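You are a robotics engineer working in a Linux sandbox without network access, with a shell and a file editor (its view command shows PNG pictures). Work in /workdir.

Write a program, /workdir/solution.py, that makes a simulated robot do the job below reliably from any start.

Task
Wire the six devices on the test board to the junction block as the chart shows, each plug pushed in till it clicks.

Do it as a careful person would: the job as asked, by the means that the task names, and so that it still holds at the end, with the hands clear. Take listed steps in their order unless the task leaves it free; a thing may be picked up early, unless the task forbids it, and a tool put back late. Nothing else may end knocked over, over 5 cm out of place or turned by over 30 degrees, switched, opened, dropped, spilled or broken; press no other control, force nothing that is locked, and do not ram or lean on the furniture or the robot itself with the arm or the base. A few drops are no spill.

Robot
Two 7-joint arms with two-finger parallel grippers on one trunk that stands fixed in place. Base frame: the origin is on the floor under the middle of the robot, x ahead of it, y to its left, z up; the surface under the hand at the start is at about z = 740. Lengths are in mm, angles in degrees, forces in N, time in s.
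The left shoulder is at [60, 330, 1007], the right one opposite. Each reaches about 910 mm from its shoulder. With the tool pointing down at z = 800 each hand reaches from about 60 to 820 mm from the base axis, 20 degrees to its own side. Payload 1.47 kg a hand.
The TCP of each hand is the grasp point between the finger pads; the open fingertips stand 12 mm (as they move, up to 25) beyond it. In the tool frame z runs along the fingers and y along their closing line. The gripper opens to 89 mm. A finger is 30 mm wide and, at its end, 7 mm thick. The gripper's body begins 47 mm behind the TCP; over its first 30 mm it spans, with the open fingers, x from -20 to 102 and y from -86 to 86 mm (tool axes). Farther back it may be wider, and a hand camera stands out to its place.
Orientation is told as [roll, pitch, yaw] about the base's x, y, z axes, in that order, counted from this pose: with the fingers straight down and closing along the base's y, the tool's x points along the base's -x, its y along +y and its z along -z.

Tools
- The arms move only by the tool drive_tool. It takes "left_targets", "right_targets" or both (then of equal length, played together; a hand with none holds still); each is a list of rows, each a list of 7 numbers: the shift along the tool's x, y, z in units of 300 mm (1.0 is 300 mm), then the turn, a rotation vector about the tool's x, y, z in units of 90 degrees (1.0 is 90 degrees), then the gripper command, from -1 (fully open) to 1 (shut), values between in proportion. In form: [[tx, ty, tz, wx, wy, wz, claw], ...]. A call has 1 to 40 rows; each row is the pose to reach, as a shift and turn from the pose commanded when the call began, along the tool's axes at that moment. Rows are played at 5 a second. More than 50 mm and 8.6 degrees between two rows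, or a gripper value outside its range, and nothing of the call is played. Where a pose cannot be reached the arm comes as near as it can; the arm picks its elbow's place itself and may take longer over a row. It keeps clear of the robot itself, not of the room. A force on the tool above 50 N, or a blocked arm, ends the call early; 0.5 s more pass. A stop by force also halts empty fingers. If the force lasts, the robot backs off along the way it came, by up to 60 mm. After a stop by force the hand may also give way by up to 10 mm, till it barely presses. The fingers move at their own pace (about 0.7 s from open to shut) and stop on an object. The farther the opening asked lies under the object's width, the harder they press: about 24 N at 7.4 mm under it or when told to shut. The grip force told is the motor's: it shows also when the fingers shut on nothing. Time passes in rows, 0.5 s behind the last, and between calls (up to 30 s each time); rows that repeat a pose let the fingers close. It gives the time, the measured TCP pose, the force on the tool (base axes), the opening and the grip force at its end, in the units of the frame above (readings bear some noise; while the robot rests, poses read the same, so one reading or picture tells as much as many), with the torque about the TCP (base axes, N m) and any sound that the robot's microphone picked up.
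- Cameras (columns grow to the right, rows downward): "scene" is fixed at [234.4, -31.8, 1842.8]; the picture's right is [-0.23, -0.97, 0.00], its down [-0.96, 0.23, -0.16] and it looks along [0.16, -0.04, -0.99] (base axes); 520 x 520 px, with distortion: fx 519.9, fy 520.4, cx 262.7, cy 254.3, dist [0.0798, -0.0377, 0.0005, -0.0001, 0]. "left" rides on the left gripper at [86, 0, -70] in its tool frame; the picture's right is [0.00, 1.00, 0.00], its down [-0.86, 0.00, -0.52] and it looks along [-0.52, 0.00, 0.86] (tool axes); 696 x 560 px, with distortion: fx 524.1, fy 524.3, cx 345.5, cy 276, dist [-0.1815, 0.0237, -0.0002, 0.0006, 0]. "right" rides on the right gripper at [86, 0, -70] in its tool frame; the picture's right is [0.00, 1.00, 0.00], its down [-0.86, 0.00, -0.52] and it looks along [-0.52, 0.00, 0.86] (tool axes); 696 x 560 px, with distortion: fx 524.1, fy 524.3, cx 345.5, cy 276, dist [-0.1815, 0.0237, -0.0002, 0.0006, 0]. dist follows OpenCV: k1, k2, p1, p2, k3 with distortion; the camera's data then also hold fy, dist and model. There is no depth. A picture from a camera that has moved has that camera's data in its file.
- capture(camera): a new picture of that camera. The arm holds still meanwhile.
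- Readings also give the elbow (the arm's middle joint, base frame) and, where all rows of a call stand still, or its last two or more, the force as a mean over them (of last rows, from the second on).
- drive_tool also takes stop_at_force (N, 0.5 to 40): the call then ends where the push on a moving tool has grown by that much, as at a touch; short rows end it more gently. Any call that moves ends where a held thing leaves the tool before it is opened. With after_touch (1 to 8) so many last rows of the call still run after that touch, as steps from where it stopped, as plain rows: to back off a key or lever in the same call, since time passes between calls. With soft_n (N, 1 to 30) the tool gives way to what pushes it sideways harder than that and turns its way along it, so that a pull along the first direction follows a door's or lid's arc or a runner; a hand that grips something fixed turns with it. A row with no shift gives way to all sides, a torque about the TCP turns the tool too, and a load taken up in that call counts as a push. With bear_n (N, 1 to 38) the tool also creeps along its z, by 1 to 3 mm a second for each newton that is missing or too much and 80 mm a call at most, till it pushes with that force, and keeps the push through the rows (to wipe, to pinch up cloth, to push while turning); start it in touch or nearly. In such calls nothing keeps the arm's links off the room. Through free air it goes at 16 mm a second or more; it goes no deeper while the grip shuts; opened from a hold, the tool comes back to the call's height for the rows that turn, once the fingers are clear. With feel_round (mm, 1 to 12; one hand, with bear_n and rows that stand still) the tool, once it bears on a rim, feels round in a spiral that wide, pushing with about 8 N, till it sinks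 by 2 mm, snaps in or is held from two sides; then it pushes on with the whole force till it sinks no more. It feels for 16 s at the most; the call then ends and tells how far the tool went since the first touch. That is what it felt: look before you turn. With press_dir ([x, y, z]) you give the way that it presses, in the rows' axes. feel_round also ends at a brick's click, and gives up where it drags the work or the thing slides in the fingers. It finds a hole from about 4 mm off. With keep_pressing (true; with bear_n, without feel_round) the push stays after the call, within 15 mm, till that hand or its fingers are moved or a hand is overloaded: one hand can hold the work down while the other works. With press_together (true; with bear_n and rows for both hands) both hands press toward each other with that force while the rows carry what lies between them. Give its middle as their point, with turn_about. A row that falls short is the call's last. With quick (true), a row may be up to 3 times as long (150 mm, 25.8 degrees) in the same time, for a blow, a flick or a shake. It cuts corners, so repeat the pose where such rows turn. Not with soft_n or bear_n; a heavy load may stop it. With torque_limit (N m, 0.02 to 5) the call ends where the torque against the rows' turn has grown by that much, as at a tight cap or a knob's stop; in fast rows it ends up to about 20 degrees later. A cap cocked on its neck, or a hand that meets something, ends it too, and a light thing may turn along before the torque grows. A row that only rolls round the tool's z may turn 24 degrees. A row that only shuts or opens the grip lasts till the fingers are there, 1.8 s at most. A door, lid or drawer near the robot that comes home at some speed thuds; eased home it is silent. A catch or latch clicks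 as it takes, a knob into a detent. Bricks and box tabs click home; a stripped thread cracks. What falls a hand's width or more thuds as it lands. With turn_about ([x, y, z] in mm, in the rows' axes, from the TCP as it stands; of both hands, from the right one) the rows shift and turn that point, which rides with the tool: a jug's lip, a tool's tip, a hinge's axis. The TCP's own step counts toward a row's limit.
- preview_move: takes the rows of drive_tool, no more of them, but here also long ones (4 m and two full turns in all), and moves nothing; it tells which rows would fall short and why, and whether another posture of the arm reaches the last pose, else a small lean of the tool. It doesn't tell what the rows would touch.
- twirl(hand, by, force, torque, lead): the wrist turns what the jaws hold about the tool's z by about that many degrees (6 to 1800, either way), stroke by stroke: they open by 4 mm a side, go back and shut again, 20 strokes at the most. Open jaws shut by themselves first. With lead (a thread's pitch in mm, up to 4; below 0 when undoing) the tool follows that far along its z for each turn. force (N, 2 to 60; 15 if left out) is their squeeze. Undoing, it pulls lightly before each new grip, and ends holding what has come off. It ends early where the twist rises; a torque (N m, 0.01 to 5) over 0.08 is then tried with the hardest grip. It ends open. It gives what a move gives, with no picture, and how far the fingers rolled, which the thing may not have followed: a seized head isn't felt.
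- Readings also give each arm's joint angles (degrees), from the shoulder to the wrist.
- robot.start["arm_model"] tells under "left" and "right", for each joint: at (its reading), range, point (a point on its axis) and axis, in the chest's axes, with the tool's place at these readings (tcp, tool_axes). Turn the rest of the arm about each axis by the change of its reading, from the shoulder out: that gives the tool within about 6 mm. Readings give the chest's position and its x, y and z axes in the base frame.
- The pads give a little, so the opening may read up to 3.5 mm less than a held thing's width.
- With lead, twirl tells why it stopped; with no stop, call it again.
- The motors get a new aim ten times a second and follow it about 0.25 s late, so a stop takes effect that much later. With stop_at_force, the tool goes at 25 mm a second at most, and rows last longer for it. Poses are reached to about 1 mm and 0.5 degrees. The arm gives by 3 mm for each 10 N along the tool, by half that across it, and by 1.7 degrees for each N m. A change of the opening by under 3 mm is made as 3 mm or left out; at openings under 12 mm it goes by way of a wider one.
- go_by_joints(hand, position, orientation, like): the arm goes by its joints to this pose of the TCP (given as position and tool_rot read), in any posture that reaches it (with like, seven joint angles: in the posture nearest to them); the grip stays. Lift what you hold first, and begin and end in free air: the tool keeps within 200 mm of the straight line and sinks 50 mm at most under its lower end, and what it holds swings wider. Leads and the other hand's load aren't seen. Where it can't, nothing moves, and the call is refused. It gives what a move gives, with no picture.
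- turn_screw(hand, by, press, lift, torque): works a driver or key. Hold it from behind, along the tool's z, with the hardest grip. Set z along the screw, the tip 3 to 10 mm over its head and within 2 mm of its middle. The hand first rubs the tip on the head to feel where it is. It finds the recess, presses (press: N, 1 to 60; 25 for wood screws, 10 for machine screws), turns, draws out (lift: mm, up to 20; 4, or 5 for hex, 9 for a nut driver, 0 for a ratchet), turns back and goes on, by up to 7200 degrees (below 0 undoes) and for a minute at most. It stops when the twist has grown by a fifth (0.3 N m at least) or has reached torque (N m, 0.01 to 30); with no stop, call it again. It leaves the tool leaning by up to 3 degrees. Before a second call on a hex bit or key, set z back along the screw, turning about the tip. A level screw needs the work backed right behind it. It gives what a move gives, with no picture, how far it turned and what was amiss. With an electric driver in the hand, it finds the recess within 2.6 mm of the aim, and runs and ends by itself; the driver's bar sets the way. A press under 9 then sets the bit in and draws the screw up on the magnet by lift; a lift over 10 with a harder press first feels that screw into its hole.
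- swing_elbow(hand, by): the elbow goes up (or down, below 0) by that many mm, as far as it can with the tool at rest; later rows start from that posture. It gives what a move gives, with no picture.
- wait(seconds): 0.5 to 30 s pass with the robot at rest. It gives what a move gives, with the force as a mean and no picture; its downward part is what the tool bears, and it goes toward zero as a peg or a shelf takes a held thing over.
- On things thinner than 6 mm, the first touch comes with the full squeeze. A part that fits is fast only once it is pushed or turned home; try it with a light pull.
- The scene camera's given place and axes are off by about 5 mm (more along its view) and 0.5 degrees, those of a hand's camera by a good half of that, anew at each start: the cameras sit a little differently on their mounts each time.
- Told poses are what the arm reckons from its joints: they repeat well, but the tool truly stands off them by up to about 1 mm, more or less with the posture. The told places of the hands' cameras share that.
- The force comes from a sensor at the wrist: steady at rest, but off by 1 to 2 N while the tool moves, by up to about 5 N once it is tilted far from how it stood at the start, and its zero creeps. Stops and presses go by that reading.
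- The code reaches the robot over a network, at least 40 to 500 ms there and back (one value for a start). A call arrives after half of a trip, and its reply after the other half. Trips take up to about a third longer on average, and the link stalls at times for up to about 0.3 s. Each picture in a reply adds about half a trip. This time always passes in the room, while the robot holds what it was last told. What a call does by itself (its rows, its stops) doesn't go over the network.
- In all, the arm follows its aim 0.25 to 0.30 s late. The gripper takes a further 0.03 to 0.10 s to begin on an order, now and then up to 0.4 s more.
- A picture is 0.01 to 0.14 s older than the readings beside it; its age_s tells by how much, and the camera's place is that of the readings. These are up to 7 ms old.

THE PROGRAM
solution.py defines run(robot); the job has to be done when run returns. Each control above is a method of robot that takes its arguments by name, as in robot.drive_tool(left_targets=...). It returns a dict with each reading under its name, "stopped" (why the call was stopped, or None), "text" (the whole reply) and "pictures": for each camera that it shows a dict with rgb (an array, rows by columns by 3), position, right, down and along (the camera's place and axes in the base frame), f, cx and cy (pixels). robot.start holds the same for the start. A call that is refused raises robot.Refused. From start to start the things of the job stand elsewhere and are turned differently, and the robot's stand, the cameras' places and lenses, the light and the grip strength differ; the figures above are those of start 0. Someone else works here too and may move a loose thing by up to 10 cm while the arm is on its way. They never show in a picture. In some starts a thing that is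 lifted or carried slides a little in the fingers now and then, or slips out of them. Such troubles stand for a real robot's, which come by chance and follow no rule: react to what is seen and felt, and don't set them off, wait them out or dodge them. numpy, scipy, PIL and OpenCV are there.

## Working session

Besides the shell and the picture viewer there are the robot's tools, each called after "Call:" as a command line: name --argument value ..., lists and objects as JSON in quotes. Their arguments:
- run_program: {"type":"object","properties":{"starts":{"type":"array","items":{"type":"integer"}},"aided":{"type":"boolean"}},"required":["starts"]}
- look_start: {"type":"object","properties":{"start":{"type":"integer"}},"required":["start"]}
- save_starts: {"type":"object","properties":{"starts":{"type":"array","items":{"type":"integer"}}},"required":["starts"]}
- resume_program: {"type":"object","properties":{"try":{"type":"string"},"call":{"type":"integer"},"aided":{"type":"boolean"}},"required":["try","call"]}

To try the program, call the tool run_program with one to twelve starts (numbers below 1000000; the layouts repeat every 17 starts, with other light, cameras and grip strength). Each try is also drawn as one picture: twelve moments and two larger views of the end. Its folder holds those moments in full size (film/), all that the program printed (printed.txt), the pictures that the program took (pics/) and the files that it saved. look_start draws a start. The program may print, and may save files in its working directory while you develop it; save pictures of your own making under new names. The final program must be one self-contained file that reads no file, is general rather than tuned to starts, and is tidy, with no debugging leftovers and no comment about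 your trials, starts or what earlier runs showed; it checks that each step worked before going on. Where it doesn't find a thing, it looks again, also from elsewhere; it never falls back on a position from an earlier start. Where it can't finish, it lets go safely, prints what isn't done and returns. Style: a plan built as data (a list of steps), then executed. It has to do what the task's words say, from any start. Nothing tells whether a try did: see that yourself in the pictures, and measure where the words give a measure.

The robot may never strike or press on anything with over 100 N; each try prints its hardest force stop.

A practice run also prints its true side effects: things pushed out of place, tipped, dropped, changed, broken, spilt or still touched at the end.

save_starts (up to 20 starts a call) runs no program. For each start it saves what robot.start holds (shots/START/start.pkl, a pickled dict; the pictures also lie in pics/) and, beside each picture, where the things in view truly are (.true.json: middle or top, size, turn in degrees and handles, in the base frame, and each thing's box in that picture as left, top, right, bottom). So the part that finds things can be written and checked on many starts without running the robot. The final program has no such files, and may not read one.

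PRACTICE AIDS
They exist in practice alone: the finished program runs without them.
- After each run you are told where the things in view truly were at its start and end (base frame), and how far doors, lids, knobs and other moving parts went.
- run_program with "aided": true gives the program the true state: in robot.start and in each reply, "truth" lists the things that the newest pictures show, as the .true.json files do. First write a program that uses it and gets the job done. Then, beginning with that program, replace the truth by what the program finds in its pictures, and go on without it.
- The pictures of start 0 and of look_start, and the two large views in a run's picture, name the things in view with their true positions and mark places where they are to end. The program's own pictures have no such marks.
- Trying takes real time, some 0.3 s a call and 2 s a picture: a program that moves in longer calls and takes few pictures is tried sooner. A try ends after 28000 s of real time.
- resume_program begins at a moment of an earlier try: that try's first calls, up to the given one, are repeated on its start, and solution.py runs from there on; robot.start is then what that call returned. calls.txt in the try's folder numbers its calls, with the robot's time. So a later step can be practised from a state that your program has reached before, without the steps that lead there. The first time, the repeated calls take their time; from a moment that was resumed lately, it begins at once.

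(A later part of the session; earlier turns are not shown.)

```bash
cd /workdir; cat src/45_ways.py
```

```text
# ---------------------------------------------------------------- grips and ways

# The fingers take a plug at a slant, with the camera on the side of its cable. Raising the
# fingers by a right angle then stands the plug on its nose, and the wrist stays clear of the table.
PICK_TILT, PLUG_IN_TILT, CARRY_TILT = -20.0, 70.0, 50.0
NOSE_IN_TOOL = np.array([-26.9, 0.0, 33.1])
GRIP_OPENING, RELEASE_OPENING = 28.0, 22.0
SEAT_DEPTH = 10.0
# At this height a lead's second plug hangs clear of the table, so far ahead of the TCP.
HANGING_Z, HANGING_AHEAD = TABLE_Z + 460.0, 70.0
# It touches down when the TCP is so high, so far from the socket, and is drawn to the tail's distance.
TAUT_HEIGHT, LANDING_DISTANCE, TAIL_DISTANCE = 420.0, 280.0, 240.0
# How far from its socket the free plug of a lead can be taken without a pull.
SLACK_DISTANCE = 290.0
# Speeding up over one period of the hanging lead keeps it from swinging.
SWING_ROWS = 6
# The lower rim of the camera and of the gripper's body, in the tool's axes.
GRIPPER_RIM = np.array([(x, y, -47.0) for x, half in ((102.0, 25.0), (60.0, 25.0), (20.0, 60.0), (-20.0, 60.0))
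                        for y in (-half, 0.0, half)])


@dataclass
class Grip:
    """A way to take a lying plug: the tool's tilt and turn from the plug's azimuth, and the fingers' height."""
    hand: Hand
    tilt: float = PICK_TILT
    turn: float = 180.0
    height: float = 0.6

    def pose(self, plug):
        """The fingers round the plug's body, with their lowest corner just on the table."""
        heading = self.hand.heading(plug.middle)
        azimuth = heading + wrap(plug.azimuth + self.turn - heading)
        sine, cosine = np.sin(np.radians(abs(self.tilt))), np.cos(np.radians(self.tilt))
        to_axis = FINGER_REACH - (PLUG_RADIUS - FINGER_HALF_WIDTH * sine) / cosine
        return Pose(plug.middle - 3.7 * level(plug.azimuth) - to_axis * tool_axes(azimuth, self.tilt)[:, 2],
                    azimuth, self.tilt)

    def way(self, plug):
        pose = self.pose(plug)
        return [pose.shifted(130.0 * UP), pose, pose.shifted(100.0 * UP)]

    def close_look(self, plug):
        heading = self.hand.heading(plug.middle)
        azimuth = heading + np.clip(self.pose(plug).azimuth - heading, -130.0, 130.0)
        return looking_at(plug.middle, 280.0, azimuth, 20.0)

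    def hits(self, plug, margin=0.0):
        """Whether the gripper would meet the devices or the plugs in them."""
        pose = self.pose(plug)
        ahead, left, up = self.hand.board.from_base(pose.place + GRIPPER_RIM @ pose.axes.T).T
        return np.any((ahead > -40.0 - margin) & (ahead < PLATE_BACK + margin)
                      & (np.abs(left) < PLATE_END + margin) & (up < 100.0))


@dataclass
class Hold:
    """How a plug sits in the fingers: its shift toward the wrist and along the tool's y, and its pitch."""
    inward: float = 0.0
    aside: float = 0.0
    pitch: float = 0.0

    @property
    def tilt(self):
        """The tool's tilt that stands the plug upright."""
        return PLUG_IN_TILT - self.pitch

    @property
    def axes(self):
        """In the tool's axes: toward the wrist, aside, and toward the plug's nose."""
        return tool_axes(0.0, self.tilt).T * [-1.0, -1.0, -1.0]

    @property
    def nose(self):
        pivot = NOSE_IN_TOOL - 32.0 * Hold().axes[:, 2]
        return pivot + self.axes @ [self.inward, self.aside, 32.0]

    def nose_at(self, place, azimuth, lean=0.0):
        """The pose that has the plug's nose at a place, and the plug upright but for a lean."""
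        return Pose(place - tool_axes(azimuth, self.tilt - lean) @ self.nose, azimuth, self.tilt - lean)


def see_hold(hand, view):
    """Measure how the plug sits in the fingers, by the rims round it."""
    light = np.log(cv2.GaussianBlur(view.rgb.astype(np.float32).mean(axis=-1), (0, 0), 0.8) + 10.0)
    along, radius, in_view, *lighter = PLUG_RIMS.T[..., None]
    angles = np.radians(in_view * np.linspace(-1.0, 1.0, 7))
    shifts = grid(np.zeros(3), 6.0, 2.4, 0.2)[:, ::2].reshape(-1, 1, 3)
    holds, scores = [Hold(pitch=pitch) for pitch in np.arange(-18.0, 18.1, 0.5)], []
    for hold in holds:
        sides = []
        for size in (radius - 0.35, radius + 0.35):
            rims = np.dstack(np.broadcast_arrays(size * np.cos(angles), size * np.sin(angles), along - PLUG_HALF_LENGTH))
            points = hold.nose + (rims.reshape(-1, 3) + shifts) @ hold.axes.T
            sides.append(view.sample(hand.place + points @ hand.axes.T, light))
        edges = np.tanh((sides[1] - sides[0]) / 0.15).reshape(-1, *angles.shape)
        scores.append(np.maximum(edges * lighter[0], edges * lighter[1]).mean(axis=(1, 2))
                      - 0.003 * abs(hold.pitch) - 0.004 * np.linalg.norm(shifts[:, 0], axis=1))
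    i, j = np.unravel_index(np.argmax(scores), np.shape(scores))
    log("HOLD", np.array([*shifts[j, 0, :2], holds[i].pitch]), round(float(-scores[i][j]), 2))
    if scores[i][j] < 0.42:
        raise Trouble("the plug has moved in the fingers")
    return Hold(*shifts[j, 0, :2], holds[i].pitch)


def way_in(hand, socket):
    """Poses of approach, hover, seat and retreat; the tool is turned outward to ease the wrist."""
    azimuth = hand.board.yaw + hand.outward * (20.0 if socket in PORTS else 30.0)
    mouth, hold = hand.board.socket(socket), Hold()
    seat = hold.nose_at(mouth - SEAT_DEPTH * UP, azimuth)
    back = seat.shifted(-28.0 * seat.axes[:, 2])
    away = Pose(back.place + 140.0 * UP - 50.0 * level(azimuth), azimuth, CARRY_TILT - 10.0)
    return [hold.nose_at(mouth + 100.0 * UP, azimuth, PLUG_IN_TILT - CARRY_TILT),
            hold.nose_at(mouth + 42.0 * UP, azimuth), seat, back, away]


def hanging_over(spot, azimuth):
    return Pose(spot - HANGING_AHEAD * level(azimuth), azimuth, CARRY_TILT).at_height(HANGING_Z)


def way_up(hand, place):
    """The pose that lifts a lead from a place till it hangs free, clear of the board."""
    ahead, left, _ = hand.board.from_base(place)
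    spot = hand.board.to_base([np.clip(ahead, -190.0, -130.0), left, 0.0])
    return replace(hanging_over(spot, hand.heading(spot) + hand.outward * 30.0), tilt=CAMERA_LEAN)


@dataclass
class Lay:
    """How a link is begun: which hand takes a plug to which socket, and which way the tail is laid from there."""
    hand: Hand
    socket: str
    direction: float

    def on_table(self, distance):
        return np.append(self.hand.board.socket(self.socket)[:2], PLUG_Z) + distance * level(self.direction)

    @property
    def tail(self):
        return Plug(self.on_table(TAIL_DISTANCE), self.direction, "")

    def way_down(self):
        """Poses that land the hanging plug and go on to the socket along an arc, so that the cable stays taut."""
        approach = way_in(self.hand, self.socket)[0]
        over = hanging_over(self.on_table(LANDING_DISTANCE), approach.azimuth)
        shares = np.array([0.1, 0.4, 0.7, 0.9, 1.0])
        heights = TABLE_Z + np.hypot(TAUT_HEIGHT * np.sqrt(1.0 - shares ** 2), (approach.place[2] - TABLE_Z) * shares)
        return [over] + [over.toward(approach, share).at_height(z) for share, z in zip(shares, heights)]

    def way_from(self, place):
        return [way_up(self.hand, place), *self.way_down(), *way_in(self.hand, self.socket)[1:]]


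# ---------------------------------------------------------------- handling a plug

# The steps of pushing a plug home: the force, and how far the hand leans ahead to free a plug that sticks.
PUSHES = ((7.0, 0.0), (12.0, 0.0), (16.0, 0.0), (19.0, 0.0), (20.5, 0.0), (20.5, 1.5), (20.5, -1.5),
          (21.0, 3.0), (21.0, -3.0), (24.0, 0.0), (27.0, 0.0), (30.0, 0.0))


def shut_on_plug(hand, leeway):
    if not -2.0 < hand.grip(0.0) - 2 * PLUG_RADIUS < leeway:
        hand.grip(GRIP_OPENING)
        raise Trouble("the fingers did not close on a plug")


def take(grip, plug, lift):
    """Feel for the table beside a plug, shut the fingers and lift it."""
    hand, pose = grip.hand, grip.pose(plug)
    hand.move(grip.way(plug)[0], pose.shifted(22.0 * UP), opening=GRIP_OPENING)
    if not hand.touch(pose.shifted(-4.0 * UP)) or hand.place[2] > pose.place[2] + grip.height + 2.0:
        raise Trouble("the fingers did not come down on the table")
    hand.play([hand.pose.at_height(max(hand.pose.place[2] + 0.6, pose.place[2] + grip.height - 1.0))])
    shut_on_plug(hand, 2.0 + grip.height)
    hand.move(pose.shifted(lift * UP))


def set_down(grip, plug):
    """Lay the held plug on the table like the given one, and let go."""
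    hand, pose = grip.hand, grip.pose(plug)
    hand.move(pose.at_height(hand.place[2]), pose.shifted(25.0 * UP), speed=150.0)
    hand.touch(pose.shifted(-4.0 * UP))
    hand.play([hand.pose.shifted(1.0 * UP)])
    hand.grip(GRIP_OPENING)
    hand.rise()


def push_home(hand, hold, mouth):
    """Push the held plug into the socket under it; True if it clicks.

    The arm gives way along the tool's x and in its tilt, so the push is built up against both, in steps.
    Each step also yields to the sideways force, and keeps the fingers over the socket.
    """
    azimuth = hand.pose.azimuth
    ahead, aside, stiff = level(azimuth), level(azimuth + 90.0), tool_axes(azimuth, hold.tilt)[:, 0]

    def nose():
        return hand.place + hand.axes @ hold.nose

    def press(push, lean):
        force = hand.force - free
        aim[:] += (0.7 * ((mouth - nose()) @ ahead + lean) * ahead + 0.3 * (force @ aside) * aside
                   - 0.8 * (push - force[2]) * stiff)
        hand.play([hold.nose_at(aim, azimuth, 0.08 * push)] * 3)

    aim = mouth + 5.0 * UP
    for _ in range(4):
        hand.move(hold.nose_at(aim, azimuth), speed=60.0, settle=2)
        miss = (mouth - nose()) * [1.0, 1.0, 0.0]
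        if np.linalg.norm(miss) < 0.45:
            break
        aim += 0.8 * miss
    free, hand.sounds = hand.force, ""
    aim -= 8.0 * UP
    hand.move(hold.nose_at(aim, azimuth), speed=15.0)
    depths = []
    for push, lean in PUSHES:
        press(push, lean)
        depths.append(mouth[2] - nose()[2])
        log("PUSH", push, lean, (np.array([ahead, aside, UP]) @ (nose() - mouth)).round(1), (np.array([ahead, aside, UP]) @ (hand.force - free)).round(1))
        on_the_rim = len(depths) == 3 and depths[2] - depths[0] < 1.0
        if "snap" in hand.sounds or on_the_rim:
            break
    press(4.0, 0.0)
    return "snap" in hand.sounds


def plug_in(hand, socket):
    """Bring the held plug over a socket, aim it by sight, push it home and let go."""
    approach, hover, seat, back, away = way_in(hand, socket)
    hand.move(approach, speed=150.0)
    hand.prepare(hover, seat, back, away)
    for ahead in (0.0, 0.0, -2.0, 2.0):
        hand.move(hover, speed=120.0, settle=2)
        view = hand.look()
        hold, ring = see_hold(hand, view), find_ring(view, hand.board.socket(socket), 3.0)
        log("RING", socket, None if ring is None else (ring - hand.board.socket(socket)).round(1))
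        mouth = hand.board.socket(socket) if ring is None else ring
        if push_home(hand, hold, mouth + ahead * np.sign(hold.inward) * -level(seat.azimuth)):
            hand.grip(RELEASE_OPENING)
            hand.move(hand.pose.shifted(back.place - seat.place), away, speed=150.0)
            return
        hand.move(hand.pose.shifted(18.0 * UP), speed=40.0)
    raise Trouble(f"the plug did not click into the {socket}")


def unplug(hand, socket):
    """Take the plug in a socket and draw it out; the hand begins at the end of its way in."""
    approach, hover, seat, back, _ = way_in(hand, socket)
    hand.move(back, speed=120.0, opening=RELEASE_OPENING + 2.0, settle=2)
    if hand.touch(seat, 6.0):
        hand.move(back, speed=60.0)
        raise Trouble(f"the fingers do not get round the plug in the {socket}")
    shut_on_plug(hand, 2.5)
    hand.move(seat.shifted(12.0 * seat.axes[:, 0]), hover, speed=25.0)
    hand.move(approach)
```

```bash
cd /workdir; cat src/10_base.py src/20_plugs.py src/25_map.py
```

```text
"""Wire the six devices on the test board to the junction block, as the chart shows.

The hand cameras find the board, calibrate themselves on its sockets and read the chart.
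Each lead is then lifted clear of the others by one plug, its other plug is laid on a free
spot (so it is certain which plug belongs to it), and both are pushed in till they click.
Lengths are in mm, angles in degrees, forces in N.
"""
from contextlib import suppress
from dataclasses import dataclass, replace
from typing import Callable

import cv2
import numpy as np
from scipy import ndimage
from scipy.optimize import least_squares, linear_sum_assignment, minimize
from scipy.spatial.transform import Rotation

UP = np.array([0.0, 0.0, 1.0])
TABLE_Z = 740.0
TRAVEL_Z = TABLE_Z + 190.0

# The board, from the middle of its block: ahead, to the left, and above the table.
SOCKETS = {
    "emergency stop": (-8.0, 290.0, 53.2),
    "light barrier": (-8.0, 215.0, 49.8),
    "tag scanner": (-8.0, 150.0, 54.0),
    "gate switch": (-8.0, -150.0, 46.0),
    "vacuum switch": (-8.0, -215.0, 44.3),
    "signal lamp": (-8.0, -290.0, 44.0),
    **{f"port {n}": (0.0, 119.0 - 34.0 * n, 40.0) for n in range(1, 7)},
}
PORTS = [name for name in SOCKETS if name.startswith("port")]
HOLE_RADIUS = 4.9
PLATE_FRONT, PLATE_BACK, PLATE_END = -62.0, 88.0, 335.0

# The gripper.
FULL_OPENING = 89.0
FINGER_REACH = 25.0
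FINGER_HALF_WIDTH = 15.0
FINGER_THICKNESS = 7.0
CAMERA_PLACE = np.array([86.0, 0.0, -70.0])
CAMERA_LEAN = 31.0


class Trouble(Exception):
    """A step did not work; its message tells what was seen or felt."""


# ---------------------------------------------------------------- geometry

def unit(vector):
    return np.asarray(vector, float) / np.linalg.norm(vector)


def level(azimuth):
    """The level unit vector toward an azimuth."""
    return np.array([np.cos(np.radians(azimuth)), np.sin(np.radians(azimuth)), 0.0])


def azimuth_of(vector):
    return np.degrees(np.arctan2(vector[1], vector[0]))


def wrap(angle):
    return (angle + 180.0) % 360.0 - 180.0


def tool_axes(azimuth, tilt):
    """The tool's axes with its camera toward the azimuth and its fingers raised that way by the tilt."""
    sine, cosine = np.sin(np.radians(tilt)), np.cos(np.radians(tilt))
    x, z = cosine * level(azimuth) + sine * UP, sine * level(azimuth) - cosine * UP
    return np.column_stack([x, np.cross(z, x), z])


FINGERS_DOWN = tool_axes(180.0, 0.0)


@dataclass
class Pose:
    """A pose of the TCP. The azimuth is not wrapped, as it also tells which way the wrist is wound."""
    place: np.ndarray
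    azimuth: float
    tilt: float

    @property
    def axes(self):
        return tool_axes(self.azimuth, self.tilt)

    def shifted(self, shift):
        return Pose(self.place + shift, self.azimuth, self.tilt)

    def at_height(self, z):
        return self.shifted((z - self.place[2]) * UP)

    def rows_to(self, other, speed):
        """How many rows the way to another pose takes at a speed (mm/s)."""
        return max(np.linalg.norm(other.place - self.place) / (speed / 5.0),
                   np.hypot(other.azimuth - self.azimuth, other.tilt - self.tilt) / 7.5)

    def toward(self, other, share):
        return Pose(self.place + share * (other.place - self.place),
                    self.azimuth + share * (other.azimuth - self.azimuth),
                    self.tilt + share * (other.tilt - self.tilt))


def looking_at(target, distance, azimuth=0.0, tilt=CAMERA_LEAN):
    """The pose that has the target on the hand camera's axis."""
    sight = tool_axes(azimuth, tilt - CAMERA_LEAN)[:, 2]
    return Pose(target - distance * sight - tool_axes(azimuth, tilt) @ CAMERA_PLACE, azimuth, tilt)


@dataclass
class Board:
    """Where the middle of the block stands on the table, and how the board is turned."""
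    origin: np.ndarray
    yaw: float

    @property
    def axes(self):
        return np.column_stack([level(self.yaw), level(self.yaw + 90.0), UP])

    def to_base(self, points):
        return self.origin + np.asarray(points, float) @ self.axes.T

    def from_base(self, points):
        return (points - self.origin) @ self.axes

    def spans(self, points, margin=0.0):
        """Which points lie over the board's plate, or within a margin of it."""
        ahead, left, _ = np.moveaxis(self.from_base(points), -1, 0)
        return (ahead > PLATE_FRONT - margin) & (ahead < PLATE_BACK + margin) & (np.abs(left) < PLATE_END + margin)

    def socket(self, name):
        return self.to_base(SOCKETS[name])


# ---------------------------------------------------------------- pictures

class View:
    """A picture with its camera; the mount error (shift, then turn) corrects the camera's told place."""

    def __init__(self, picture, mount_error=np.zeros(6), opening=FULL_OPENING):
        self.rgb, self.opening = picture["rgb"], opening
        told = np.column_stack([picture["right"], picture["down"], picture["along"]])
        self.place = picture["position"] + told @ mount_error[:3]
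        self.axes = told @ Rotation.from_rotvec(mount_error[3:], degrees=True).as_matrix()
        self.focus = np.array([picture["f"], picture["fy"]])
        self.centre = np.array([picture["cx"], picture["cy"]])
        self.lens = np.asarray(picture["dist"], float)

    def pixels(self, points):
        local = (points - self.place) @ self.axes
        depth = np.maximum(local[..., 2], 1e-3)
        x, y = local[..., 0] / depth, local[..., 1] / depth
        k1, k2, p1, p2, k3 = self.lens
        r2 = np.minimum(x * x + y * y, 1.5)
        radial = 1 + r2 * (k1 + r2 * (k2 + r2 * k3))
        bent = np.stack([x * radial + 2 * p1 * x * y + p2 * (r2 + 2 * x * x),
                         y * radial + 2 * p2 * x * y + p1 * (r2 + 2 * y * y)], axis=-1)
        return bent * self.focus + self.centre

    def sees(self, points, margin=2):
        pixels = self.pixels(points)
        return np.all((pixels >= margin) & (pixels < np.array(self.rgb.shape[1::-1]) - margin), axis=-1)

    def shows(self, points):
        """Which points are in the picture and not behind the fingers."""
        right, down, along = np.moveaxis((points - self.place) @ self.axes, -1, 0)
        sine, cosine = np.sin(np.radians(CAMERA_LEAN)), np.cos(np.radians(CAMERA_LEAN))
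        inward, outward = cosine * down + sine * along, cosine * along - sine * down
        reach = np.interp(self.opening, [45.0, FULL_OPENING], [FINGER_REACH, 12.0])
        to_tips = (reach + 2.0 - CAMERA_PLACE[2]) / np.maximum(outward, 1e-6)
        to_far_side = (CAMERA_PLACE[0] + FINGER_HALF_WIDTH + 5.0) / np.maximum(inward, 1e-6)
        hidden = ((to_tips * inward > CAMERA_PLACE[0] - FINGER_HALF_WIDTH - 2.0)
                  & (np.abs(right) * np.minimum(to_tips, to_far_side) > self.opening / 2 - 5.0))
        return self.sees(points) & ~hidden

    def sample(self, points, image=None):
        """The picture's values at a two-dimensional array of points."""
        pixels = np.clip(self.pixels(points), -10, 2000).astype(np.float32)
        image = self.rgb.astype(np.float32) if image is None else image
        return cv2.remap(image, pixels[..., 0], pixels[..., 1], cv2.INTER_LINEAR,
                         borderMode=cv2.BORDER_REPLICATE)


def grid(centre, half_x, half_y, step, x_axis=level(0.0), y_axis=level(90.0)):
    """A rectangular array of points round a centre."""
    xs, ys = (np.arange(-round(half / step), round(half / step) + 1) * step for half in (half_x, half_y))
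    return centre + xs[:, None, None] * x_axis + ys[None, :, None] * y_axis


def ring_response(grey, step):
    """For each pixel, how well a dark hole of a socket's size in a lighter ring is centred on it."""
    slope_x, slope_y = np.gradient(ndimage.gaussian_filter(np.log(grey + 10.0), 0.4 / step), step)
    offsets = grid(np.zeros(3), HOLE_RADIUS + 1.5, HOLE_RADIUS + 1.5, step)[..., :2].astype(np.float32)
    radius = np.linalg.norm(offsets, axis=-1) + 1e-6
    weight = np.exp(-0.5 * ((radius - HOLE_RADIUS) / max(0.3, 0.5 * step)) ** 2)
    weight /= weight.sum()
    softening = np.hypot(np.hypot(slope_x, slope_y), 0.08)
    return sum(cv2.filter2D(slope / softening, -1, weight * offsets[..., i] / radius)
               for i, slope in enumerate((slope_x, slope_y)))


def find_ring(view, expected, search):
    """The middle of the socket near an expected point, at that height; None if it does not show."""
    step, border = 0.25, 28
    if not view.sees(expected, 30):
        return None
    points = grid(expected, search + border * step, search + border * step, step)
    response = ring_response(view.sample(points).mean(axis=-1), step)
    inner = response[border:-border, border:-border]
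    i, j = np.add(np.unravel_index(inner.argmax(), inner.shape), border)
    if response[i, j] < 0.62:
        return None
    top = np.maximum(response[i - 4:i + 5, j - 4:j + 5] - 0.9 * response[i, j], 0.0)
    return np.average(points[i - 4:i + 5, j - 4:j + 5].reshape(-1, 3), axis=0, weights=top.ravel())


def find_board(views):
    """Find the block's row of six ports in views from above."""
    points = grid(np.array([570.0, 0.0, TABLE_Z + SOCKETS["port 1"][2]]), 200, 500, 1.0)
    response = np.max([ring_response(view.sample(points).mean(axis=-1), 1.0) * view.sees(points, 10)
                       for view in views], axis=0)
    response = ndimage.maximum_filter(response, 3)
    best_score, best = 0.55, None
    for yaw in np.arange(-40.0, 40.1, 1.0):
        offsets = Board(np.zeros(3), yaw).to_base([SOCKETS[port] for port in PORTS])
        scores = [np.roll(response, -np.round(offset[:2]).astype(int), axis=(0, 1)) for offset in offsets]
        score = (np.mean(scores, axis=0) + np.min(scores, axis=0)) / 2
        spot = np.unravel_index(score.argmax(), score.shape)
        if score[spot] > best_score:
            best_score, best = score[spot], Board(np.append(points[spot][:2], TABLE_Z), yaw)
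    return best


def fit_mount(pictures, board):
    """A camera's mount error and the board's place, such that all pictures agree on the sockets."""
    def unpack(values):
        return values[:6], Board(values[6:9], values[9])

    def misses(values):
        mount_error, trial = unpack(values)
        views = [View(picture, mount_error) for picture in pictures]
        pixels = [views[i].pixels(trial.socket(name)) - seen for i, name, seen in sightings]
        return np.concatenate(pixels + [mount_error / [10, 10, 10, 1, 1, 1]])

    values = np.concatenate([np.zeros(6), board.origin, [board.yaw]])
    for search in (11.0, 4.0):
        mount_error, board = unpack(values)
        sightings = []
        for i, picture in enumerate(pictures):
            view = View(picture, mount_error)
            rings = {name: find_ring(view, board.socket(name), search) for name in SOCKETS}
            sightings += [(i, name, view.pixels(ring)) for name, ring in rings.items() if ring is not None]
        if len({i for i, _, _ in sightings}) < 3:
            raise Trouble("the sockets show in too few pictures")
        fit = least_squares(misses, values, loss="soft_l1", f_scale=0.5)
        values = fit.x
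    if np.median(np.abs(fit.fun)) > 1.0:
        raise Trouble("the pictures disagree on the sockets")
    return unpack(values)


# ---------------------------------------------------------------- plugs on the table

CABLE_THICKNESS = 5.0
PLUG_RADIUS = 7.5
PLUG_HALF_LENGTH = 25.0
# A plug from its boot to its nose: distance from its middle, and radius there.
PLUG_OUTLINE = np.array([(-26.0, 3.2), (-18.0, 4.5), (-15.5, 7.5), (16.0, 7.5), (16.1, 4.5), (25.0, 4.5)])
# The rims round it: distance from its middle, radius, the angle in view, and the sides that may be the lighter one
# (1 toward the nose, -1 toward the boot).
PLUG_RIMS = np.array([(-26.0, 3.2, 70.0, -1.0, -1.0), (-15.3, 7.5, 60.0, -1.0, -1.0), (-15.3, 7.5, 40.0, -1.0, -1.0),
                      (2.1, 7.4, 25.0, 1.0, 1.0), (15.6, 7.5, 35.0, -1.0, 1.0), (25.0, 4.5, 30.0, 0.0, 1.0)])
PLUG_Z = TABLE_Z + PLUG_RADIUS


@dataclass(eq=False)
class Plug:
    """A plug lying on the table; its nose points toward the azimuth."""
    middle: np.ndarray
    azimuth: float
    colour: str
    score: float = 0.0

    def overlaps(self, other):
        return np.linalg.norm(self.middle - other.middle) < 12.0

    def gap_to(self, other):
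        """How differently two plugs lie; two degrees count as a mm."""
        return np.linalg.norm(self.middle - other.middle) + abs(wrap(self.azimuth - other.azimuth)) / 2


class TableView:
    """What a view shows of the blue table: how far each pixel is covered, and how dark it is."""

    def __init__(self, view):
        self.view = view
        self.rgb = cv2.GaussianBlur(view.rgb.astype(np.float32), (0, 0), 0.9)
        light = self.rgb.mean(axis=-1) + 1.0
        blue = (self.rgb[..., 2] - self.rgb[..., 0]) / (3.0 * light)
        counts, edges = np.histogram(blue, np.arange(-0.05, 0.25, 0.004))
        counts = ndimage.gaussian_filter1d(counts / blue.size, 1.5)
        peaks = np.flatnonzero((counts == ndimage.maximum_filter1d(counts, 11)) & (counts > 0.012))
        mat_blue = edges[peaks[-1]] + 0.002 if len(peaks) else 1.0
        lack = mat_blue - 0.012 - blue
        full_lack = np.maximum(0.8 * ndimage.maximum_filter(lack, 5) - 0.04, 0.06)
        self.cover = np.clip(lack / full_lack, 0.0, 1.0).astype(np.float32)
        mat = (self.cover < 0.3).astype(np.float32)
        mat_light = cv2.blur(light * mat, (121, 121)) / (cv2.blur(mat, (121, 121)) + 1e-3)
        self.dark = np.clip((1.0 - light / (mat_light + 1.0)) / 0.35, -1.0, 1.0).astype(np.float32)

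    def covered(self, points):
        return self.view.sample(points, self.cover)

    def beyond_outline(self, along, across, middle, azimuth):
        """How far points of the plug's plane lie outside its outline as the camera sees it."""
        sight = middle - self.view.place
        lean_along, lean_across = (sight @ level(azimuth + turn) / sight[2] for turn in (0.0, 90.0))
        across = np.abs(across) / np.hypot(1.0, lean_across)
        beyond = np.inf
        for share in (-0.9, -0.5, 0.0, 0.5, 0.9):
            place = along - share * lean_along * np.interp(along, *PLUG_OUTLINE.T)
            side = across - np.interp(place, *PLUG_OUTLINE.T) * np.sqrt(1.0 - share ** 2)
            shoulder = np.minimum(place - 16.0, across - 4.5)
            beyond = np.minimum(beyond, np.max([side, place - PLUG_HALF_LENGTH,
                                                np.where(place > 16.0, shoulder, side)], axis=0))
        return beyond

    def fit_plug(self, middle, azimuth):
        """The plug that best explains the picture near a guess; None if it is no plug."""
        along, across = grid(np.zeros(3), 30, 14, 0.7).transpose(2, 0, 1)[:2]
        beyond = self.beyond_outline(along, across, middle, azimuth)
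        edge = -np.tanh(beyond / 0.8) * (np.abs(beyond) < 3.0) * (along > -24.0)

        def laid(values):
            return grid(middle + [values[0], values[1], 0.0], 30, 14, 0.7,
                        level(azimuth + 3.0 * values[2]), level(azimuth + 3.0 * values[2] + 90.0))

        best = minimize(lambda values: -np.sum(edge * self.covered(laid(values))), np.zeros(3),
                        method="Nelder-Mead", options={"initial_simplex": 1.5 * np.eye(4, 3), "xatol": 0.1,
                                                       "fatol": 1.0, "maxfev": 120}).x
        points = laid(best)
        if not self.view.shows(points[beyond < 1.0]).all():
            return None
        cover, dark = self.covered(points), self.view.sample(points, self.dark)
        inside, round_it = beyond < -1.5, (beyond > 1.5) & (beyond < 4.0) & (along > -24.0)
        nose, body = inside & (along > 19.0), inside & (along > -14.0) & (along < 0.0)
        score = cover[inside].mean() - cover[round_it].mean()
        if (score < 0.45 or cover[body].mean() < 0.88 or cover[nose].mean() < 0.7
                or dark[nose].mean() < max(0.35, dark[body].mean() + 0.2)):
            return None
        red, green, blue = np.median(self.view.sample(points, self.rgb)[body], axis=0)
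        colour = "yellow" if blue < 0.35 * (red + green) else "grey"
        return Plug(middle + [best[0], best[1], 0.0], wrap(azimuth + 3.0 * best[2]), colour, score)

    def plugs(self, board, centre, half_x, half_y):
        """The plugs in a rectangle of the table, off the board."""
        step = 1.5
        points = grid(np.append(centre[:2], PLUG_Z), half_x + 30, half_y + 30, step)
        cover, dark = self.covered(points), self.view.sample(points, self.dark)
        offsets, azimuths, scores = grid(np.zeros(3), 33, 33, step), np.arange(-180.0, 180.0, 10.0), []
        for azimuth in azimuths:
            along, across = offsets @ level(azimuth), np.abs(offsets @ level(azimuth + 90.0))
            beyond = np.maximum(across - np.interp(along, *PLUG_OUTLINE.T), along - PLUG_HALF_LENGTH)
            inside, round_it = (beyond < -1.0) & (along > -24.0), (beyond > 2.0) & (beyond < 5.0) & (along > -24.0)
            nose, body = inside & (along > 17.0), inside & (along < 0.0)
            shape, shade = inside / inside.sum() - round_it / round_it.sum(), nose / nose.sum() - body / body.sum()
            scores.append(cv2.filter2D(cover, -1, shape) + 0.2 * cv2.filter2D(dark * cover, -1, shade))
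        score = np.max(scores, axis=0) * (self.view.shows(points) & ~board.spans(points, 5.0))
        turn = np.argmax(scores, axis=0)
        found = []
        for i, j in np.argwhere((score == ndimage.maximum_filter(score, 7)) & (score > 0.5)):
            plug = self.fit_plug(points[i, j], azimuths[turn[i, j]])
            if plug is not None and not board.spans(plug.middle, 5.0):
                found.append(plug)
        return distinct(found)


def distinct(plugs):
    """Of sightings of one plug, keep the best."""
    kept = []
    for plug in sorted(plugs, key=lambda plug: -plug.score):
        if not any(plug.overlaps(other) for other in kept):
            kept.append(plug)
    return kept


class TableMap:
    """What the pictures so far tell of the table: where loose plugs lie, and where it is bare."""
    STEP = 2.0

    def __init__(self, board):
        self.board = board
        self.points = grid(np.array([board.origin[0] - 100.0, board.origin[1], TABLE_Z + 2.0]), 320, 760, self.STEP)
        self.bare = np.zeros(self.points.shape[:2], bool)
        self.plugs = []

    def update(self, view):
        """Take in a view, and tell the plugs that it shows."""
        table, shown = TableView(view), view.shows(self.points)
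        if not shown.any():
            return []
        self.bare[shown] = table.covered(self.points)[shown] < 0.45
        low, high = self.points[shown].min(axis=0), self.points[shown].max(axis=0)
        found = table.plugs(self.board, (low + high) / 2, *(high - low)[:2] / 2)
        unseen = [plug for plug in self.plugs if not view.shows(grid(plug.middle, 35, 35, 35)).all()
                  and not any(plug.overlaps(other) for other in found)]
        self.plugs = unseen + found
        return found

    def lookup(self, values, points, order=1):
        """The values of an array over the map at some points; zero off the map."""
        places = np.moveaxis((points - self.points[0, 0])[..., :2] / self.STEP, -1, 0)
        return ndimage.map_coordinates(np.float32(values), places, order=order)

    def lead_of(self, plug):
        """The thin things that hang together with a plug on the map, and how many plugs are among them."""
        wide = ndimage.binary_dilation(ndimage.binary_opening(~self.bare, np.ones((17, 17))), iterations=2)
        leads, _ = ndimage.label(ndimage.binary_dilation(~self.bare & ~wide), np.ones((3, 3)))
        own, *others = (self.lookup(leads, one.middle[None], 0)[0] for one in (plug, *self.plugs))
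        return (leads == own) & (own > 0), others.count(own)

    def bare_without(self, plug):
        """Where the table will be bare once a plug's lead is lifted, as far as that lead can be told from others."""
        lead, count = self.lead_of(plug)
        return self.bare | lead if count <= 2 else self.bare

    def clearance(self, bare):
        """How far each point of the map is from the nearest one that is not bare."""
        return ndimage.distance_transform_edt(bare) * self.STEP

    def share(self, values, plug, aside, half_length, half_width):
        """The mean of an array over a strip along a plug."""
        along, across = level(plug.azimuth), level(plug.azimuth + 90.0)
        return self.lookup(values, grid(plug.middle + aside * across - 3.0 * along,
                                        half_length, half_width, 2.0, along, across)).mean()

    def crowding(self, plug):
        """The share of the fingers' room on both sides of a plug that is not bare."""
        return np.mean([self.share(~self.bare, plug, aside, 18.0, 4.0) for aside in (-17.5, 17.5)])
```

```bash
cd /workdir; cat src/40_hand.py; cat src/30_chart.py | head -40; cat e6.py; cat sm.sh; cat lg.sh
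```

```text
# ---------------------------------------------------------------- the arms

class ArmModel:
    """An arm's kinematics, to foresee its postures and choose those that keep clear of the joints' ends."""

    def __init__(self, model, chest):
        self.rest = np.radians(model["at"])
        self.limits = np.radians(model["range"]).T
        self.points = np.array(model["point"]) + chest
        self.axes = np.array([unit(axis) for axis in model["axis"]])
        self.tcp = np.array(model["tcp"]) + chest
        self.tool = Rotation.from_matrix(np.transpose(model["tool_axes"])).as_matrix()
        self.shoulder = self.points[0]

    def forward(self, joints):
        """The joints' places and axes, the TCP and the tool's axes."""
        turns = Rotation.from_rotvec(self.axes * (joints - self.rest)[:, None]).as_matrix()
        turn, shift, points, axes = np.eye(3), np.zeros(3), [], []
        for point, axis, own_turn in zip(self.points, self.axes, turns):
            points.append(turn @ point + shift)
            axes.append(turn @ axis)
            shift = shift + turn @ (point - own_turn @ point)
            turn = turn @ own_turn
        return np.array(points), np.array(axes), turn @ self.tcp + shift, turn @ self.tool

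    def step(self, joints, aim, wish=np.zeros(7)):
        """The least change of the joints that takes the tool toward an aim, apart from a wished change."""
        points, axes, tcp, tool = self.forward(joints)
        jacobian = np.hstack([np.cross(axes, tcp - points) / 1000, axes]).T
        miss = np.append((aim.place - tcp) / 1000, Rotation.from_matrix(aim.axes @ tool.T).as_rotvec())
        change = jacobian.T @ np.linalg.solve(jacobian @ jacobian.T + 1e-4 * np.eye(6), miss - jacobian @ wish)
        return np.clip(joints + change + wish, *self.limits)

    def ease(self, joints, aim):
        """About how many degrees are left till a joint's end, or till the elbow or wrist comes low."""
        points, _, tcp, _ = self.forward(joints)
        return min(np.degrees(np.min(np.abs(joints - self.limits))), (points[3, 2] - TABLE_Z - 200.0) / 4.0,
                   (points[5, 2] - TABLE_Z - 80.0) / 3.0, 40.0 - 5.0 * np.linalg.norm(aim.place - tcp))

    def ease_along(self, joints, poses):
        """The least ease on a path; the arm follows it with the least change of its joints."""
        least = self.ease(joints, poses[0])
        for start, end in zip(poses, poses[1:]):
            for share in np.linspace(0.0, 1.0, 2 + int(start.rows_to(end, 200.0)))[1:]:
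                aim = start.toward(end, share)
                joints = self.step(self.step(joints, aim), aim)
                least = min(least, self.ease(joints, aim))
                if least <= 0.0:
                    return least
        return least

    def posture(self, pose, swivel):
        """Joint angles for a pose, with the wrist unwound and the elbow swivelled outward by an angle."""
        joints = np.radians([0.0, 40.0, 0.0, 90.0, 0.0, 50.0, 0.0])
        first = Pose(self.forward(joints)[2], 0.0, 0.0)
        for share in np.clip(np.linspace(-0.3, 1.2, 32), 0.0, 1.0):
            wish = 0.4 * (np.radians(swivel) - joints[2]) * np.eye(7)[2]
            joints = self.step(joints, first.toward(pose, share), wish)
        return self.step(joints, pose)

    def best_posture(self, poses):
        """The posture to begin a path in, and the least ease that it leads to."""
        best, most = None, -np.inf
        for swivel in (0.0, 45.0, -30.0, 70.0, 90.0, 110.0, 130.0):
            joints = self.posture(poses[0], swivel)
            ease = min(self.ease_along(joints, poses), 20.0)
            if ease > most + 2.0:
                best, most = joints, ease
            if most >= 18.0:
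                break
        return best, most


class Hand:
    """One arm with its gripper and camera."""

    def __init__(self, robot, side):
        self.robot, self.side = robot, side
        self.outward = 1.0 if side == "left" else -1.0
        self.arm = ArmModel(robot.start["arm_model"][side], np.array(robot.start["chest position"]))
        self.reply = robot.start
        self.mount_error = np.zeros(6)
        self.board = None
        self.opening = FULL_OPENING
        self.sounds = ""
        self.pose = Pose(self.place, 0.0, 0.0)
        self.resume_from_readings()

    def reading(self, name):
        return np.array(self.reply[f"{self.side}_{name}"])

    @property
    def place(self):
        return self.reading("position")

    @property
    def force(self):
        return self.reading("ft_force")

    @property
    def width(self):
        return float(self.reading("width"))

    @property
    def holds(self):
        return self.opening == 0.0 and self.width > 3.0

    @property
    def axes(self):
        return Rotation.from_euler("xyz", self.reading("tool_rot"), degrees=True).as_matrix() @ FINGERS_DOWN

    def resume_from_readings(self):
        """Take the measured pose as the commanded one, as the robot does after a stop."""
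        axes = self.aimed_axes = self.axes
        azimuth = self.pose.azimuth + wrap(azimuth_of(axes[:, 1]) + 90.0 - self.pose.azimuth)
        self.pose = Pose(self.place, azimuth, np.degrees(np.arctan2(axes[2, 0], -axes[2, 2])))

    def heading(self, point):
        return azimuth_of(point - self.arm.shoulder)

    def play(self, poses, **options):
        """Play poses as rows; True if all of them were played."""
        claw = 1.0 - 2.0 * self.opening / FULL_OPENING
        for first in range(0, len(poses), 40):
            part, back = poses[first:first + 40], self.aimed_axes.T
            rows = [[*(back @ (pose.place - self.pose.place) / 300.0),
                     *(Rotation.from_matrix(back @ pose.axes).as_rotvec(degrees=True) / 90.0), claw]
                    for pose in part]
            self.reply = self.robot.drive_tool(**{f"{self.side}_targets": np.array(rows).tolist()}, **options)
            self.pose, self.aimed_axes = part[-1], part[-1].axes
            self.sounds += "".join(line for line in self.reply["text"].splitlines() if line.startswith("heard"))
            if self.reply["stopped"] or "out of reach" in self.reply["text"]:
                self.resume_from_readings()
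                return False
        return True

    def path(self, waypoints, speed, ramp=3):
        """Rows through the waypoints at no more than this speed (mm/s), which builds up over some rows."""
        corners = [self.pose, *waypoints]
        lengths = [max(start.rows_to(end, speed), 1e-3) for start, end in zip(corners, waypoints)]
        ends = np.cumsum([0.0, *lengths])
        count = int(np.ceil(ends[-1] + ramp - 1.0)) if ends[-1] > 0.5 else 1
        pace = np.minimum(np.minimum(np.arange(1, count + 1), np.arange(count, 0, -1)), ramp)
        rows = []
        for along in np.cumsum(pace) / pace.sum() * ends[-1]:
            leg = min(np.searchsorted(ends, along) - 1, len(lengths) - 1)
            rows.append(corners[leg].toward(corners[leg + 1], (along - ends[leg]) / lengths[leg]))
        return rows

    def move(self, *waypoints, speed=220.0, ramp=3, opening=None, settle=0):
        """Go through the waypoints and rest for some rows; it is a Trouble not to arrive."""
        if opening is not None:
            self.opening = opening
        if not self.play(self.path(waypoints, speed, ramp) + [waypoints[-1]] * settle):
            raise Trouble(f"the {self.side} hand did not arrive ({self.reply['stopped'] or 'out of reach'})")

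    def touch(self, goal, force=3.0):
        """Creep toward the goal; True if something is met on the way."""
        return not self.play(self.path([goal], 11.0, 1), stop_at_force=force)

    def grip(self, opening):
        """Set the fingers and tell the opening that they came to."""
        self.opening = opening
        self.play([self.pose])
        return self.width

    def swing(self, pose, joints):
        """Go through free air by the joints; False if the arm finds no way."""
        orientation = Rotation.from_matrix(pose.axes @ FINGERS_DOWN.T).as_euler("xyz", degrees=True)
        try:
            self.reply = self.robot.go_by_joints(hand=self.side, position=pose.place.tolist(),
                                                 orientation=orientation.tolist(), like=np.degrees(joints).tolist())
        except self.robot.Refused:
            return False
        self.pose = pose
        self.resume_from_readings()
        return True

    def swing_to(self, pose, *ahead):
        """Go to a pose, into a posture that suits the poses ahead; if need be, by way of a plain pose."""
        joints, _ = self.arm.best_posture([pose, *ahead])
        if not self.swing(pose, joints):
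            plain = Pose(np.array([420.0, self.outward * 330.0, TABLE_Z + 330.0]), 0.0, 0.0)
            self.swing(plain, self.arm.posture(plain, 0.0))
            if not self.swing(pose, joints):
                self.move(pose)

    def prepare(self, *ahead):
        """Change the posture where the present one would not do for the poses ahead."""
        path = [self.pose, *ahead]
        ease = self.arm.ease_along(np.radians(self.reading("joint angles")), path)
        if ease < 12.0:
            joints, most = self.arm.best_posture(path)
            if most > ease + 3.0:
                self.swing(self.pose, joints)

    def rise(self):
        if self.place[2] < TRAVEL_Z - 10.0:
            self.move(self.pose.at_height(TRAVEL_Z))

    def park(self):
        rest = Pose(np.array([380.0, self.outward * 540.0, TABLE_Z + 330.0]), self.outward * 20.0, CAMERA_LEAN)
        if np.linalg.norm(self.place - rest.place) > 20.0:
            self.rise()
            self.swing_to(rest)

    def picture(self):
        return self.robot.capture(camera=self.side)["pictures"][self.side]

    def look(self):
        return View(self.picture(), self.mount_error, self.width)


# ---------------------------------------------------------------- the chart

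CHART_WIDTH, CHART_HEIGHT, CHART_LEAN = 420.0, 297.0, 30.0
# Each row of the chart begins with a patch in its device's colour; here as shares of the paper's light.
DEVICE_COLOURS = {
    "emergency stop": (0.97, 0.88, 0.35),
    "light barrier": (0.38, 0.52, 0.85),
    "tag scanner": (0.48, 0.5, 0.5),
    "gate switch": (0.83, 0.37, 0.37),
    "vacuum switch": (1.0, 1.0, 1.0),
    "signal lamp": (0.32, 0.32, 0.34),
}
DIGITS = [
    ".###. .###. .###. ..##. ##### .###.",
    "####. ##.## ##.## ..##. ##... ##.##",
    "..##. ...## ...## .###. ####. ##...",
    "..##. ..##. ..##. .#.#. ##.## #####",
    "..##. .##.. ...## ##.#. ...## ##.##",
    "..##. ##... ##.## ##### ##.## ##.##",
    "..##. ##### .###. ...#. .###. .###.",
]


@dataclass
class Link:
    """One row of the chart."""
    device: str
    colour: str
    port: str

    @property
    def side(self):
        """1 for a device on the left of the block, -1 for one on its right."""
        return np.sign(SOCKETS[self.device][1])

    @property
    def sockets(self):
        return {self.device, self.port}

def run(robot):
    job=Job(robot); job.find_board()
    for h in job.hands[::-1]: job.calibrate(h)
    job.survey()
    flip=int(abs(robot.start['left_position'][0])*10)%2
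    for hand,colour,sock,good in ((job.hands[1],'grey','signal lamp',1),(job.hands[0],'yellow','emergency stop',1-2*flip)):
        def curl(plug):
            partner=min((o for o in job.table.plugs if o is not plug),key=plug.gap_to); return np.sign((partner.middle-plug.middle)@level(plug.azimuth-90))*hand.outward
        link=Link(sock,colour,'port 1'); ch=[]
        for plug in job.table.plugs:
            if plug.colour==colour and curl(plug)==good:
                c,lay=[x for x in job.lays(link,hand,job.table.bare_without(plug)) if x[1].socket==sock][0]
                ch.append((c+job.plug_cost(hand,plug),plug,lay))
        _,plug,lay=min(ch,key=lambda x:x[0]); log('LEAD',hand.side,'curl',good,plug.middle,round(lay.direction),round(_))
        job.pick_up(hand,plug,lay.way_from(plug.middle))
        app,hover=way_in(hand,sock)[:2]; mouth=lay.on_table(0.)
        V=dict(arc=(280,[(.1,418),(.4,393),(.7,328),(.9,250)]),line=(280,[(.05,420)]),d380=(280,[(.05,420),(.15,380)]),d340=(280,[(.05,420),(.15,340)]),
               d300=(280,[(.05,420),(.3,300)]),d250=(280,[(.05,420),(.2,340),(.5,240)]),f380=(320,[(.05,420),(.15,380)]),f340=(320,[(.05,420),(.15,340)]),
               n340=(240,[(.05,420),(.15,340)]),f300=(320,[(.05,420),(.3,300)]))
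        first=True
        for name,(D,pts) in V.items():
            over=hanging_over(lay.on_table(D),app.azimuth); down=[over.toward(app,s).at_height(TABLE_Z+z) for s,z in pts]+[app]
            try:
                if first:
                    hand.move(way_up(hand,hand.place),speed=150.,ramp=SWING_ROWS); hand.prepare(over,*down,hover); first=False
                else:
                    hand.move(app,app.toward(over,.6).at_height(HANGING_Z),speed=150.,ramp=SWING_ROWS); hand.prepare(over,*down,hover)
                hand.move(over,speed=150.,ramp=SWING_ROWS); hand.move(*down,speed=150.); hand.move(hover,speed=120.,settle=2)
            except Trouble as e: log('TROUBLE',e); continue
            tr=robot.capture(camera='scene')['truth']; v=hand.look()
            P=[t for t in tr if t['name']==colour+' plug' and np.linalg.norm(np.array(t['centre'])-hand.place)>50]
            P=[t for t in P if min(np.linalg.norm(np.array(t['centre'])-o.middle)+1000*(np.linalg.norm(o.middle-plug.middle)<50) for o in job.table.plugs)>6 and np.linalg.norm(np.array(t['centre'])-mouth)<420]
            log('LAY',name,hand.side[0],good,round(abs(lay.direction)),'ring',find_ring(v,hand.board.socket(sock),3.) is not None,[(round(np.linalg.norm((np.array(t['centre'])-mouth)[:2])),round(hand.outward*wrap(azimuth_of(np.array(t['centre'])-mouth)-lay.direction)),round(hand.outward*((t['yaw']+90-lay.direction+90)%180-90)),t['centre'][2]) for t in P])
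        hand.move(app,app.toward(over,.6).at_height(HANGING_Z),speed=150.,ramp=SWING_ROWS)
        far=Pose(np.array([job.board.origin[0]-60,job.board.origin[1]+hand.outward*650,HANGING_Z]),app.azimuth,20.)
        with suppress(Trouble): hand.move(far,far.at_height(TABLE_Z+60))
        hand.grip(GRIP_OPENING); hand.rise()
#!/bin/bash
# sm.sh runprefix : one line per event (no PUSH lines)
for d in runs/$1*; do echo "== $d"; grep -E "^[A-Z]{3,}|heard|REFUSED|capture" $d/log.txt | grep -vE "calibrate|survey|find_board|read_chart|^PUSH|^RING|^HOLD" | sed -E "s/Link\(device='([a-z]+)[a-z ]*', colour='([a-z]+)', port='port ([0-9])'\)/\1-\3/; s/^([0-9]+) [a-z_<]+ capture.*/c\1/; s/^([0-9]+) [a-z_<]+ ([LR]) t([0-9]+).*heard: ([^']*)'.*/#\1 \2 \4/; s/ +/ /g; s/array//g; s/np.float32//g; s/747.5//g; s/\.[0-9]//g; s/\.//g; s/crowd 0 hits False//; s/FOUND \[[ -]*[0-3] +-?[0-3] 0\] -?[0-9] *$/ok/" | tr '\n' ';' | sed -E 's/;(CHOOSE|AGAIN)/\n\1/g'; echo; done
lg () 
{ 
    awk -v a=$2 -v b=$3 '{n=$1+0; if(n>0)cur=n} cur>=a&&cur<=b' runs/$1/log.txt | grep -E "${4:-.}" | sed -E "s/ +/ /g; s/\[ /[/g; s/j \[[^]]*\]//" | cut -c1-${5:-170}
}
```

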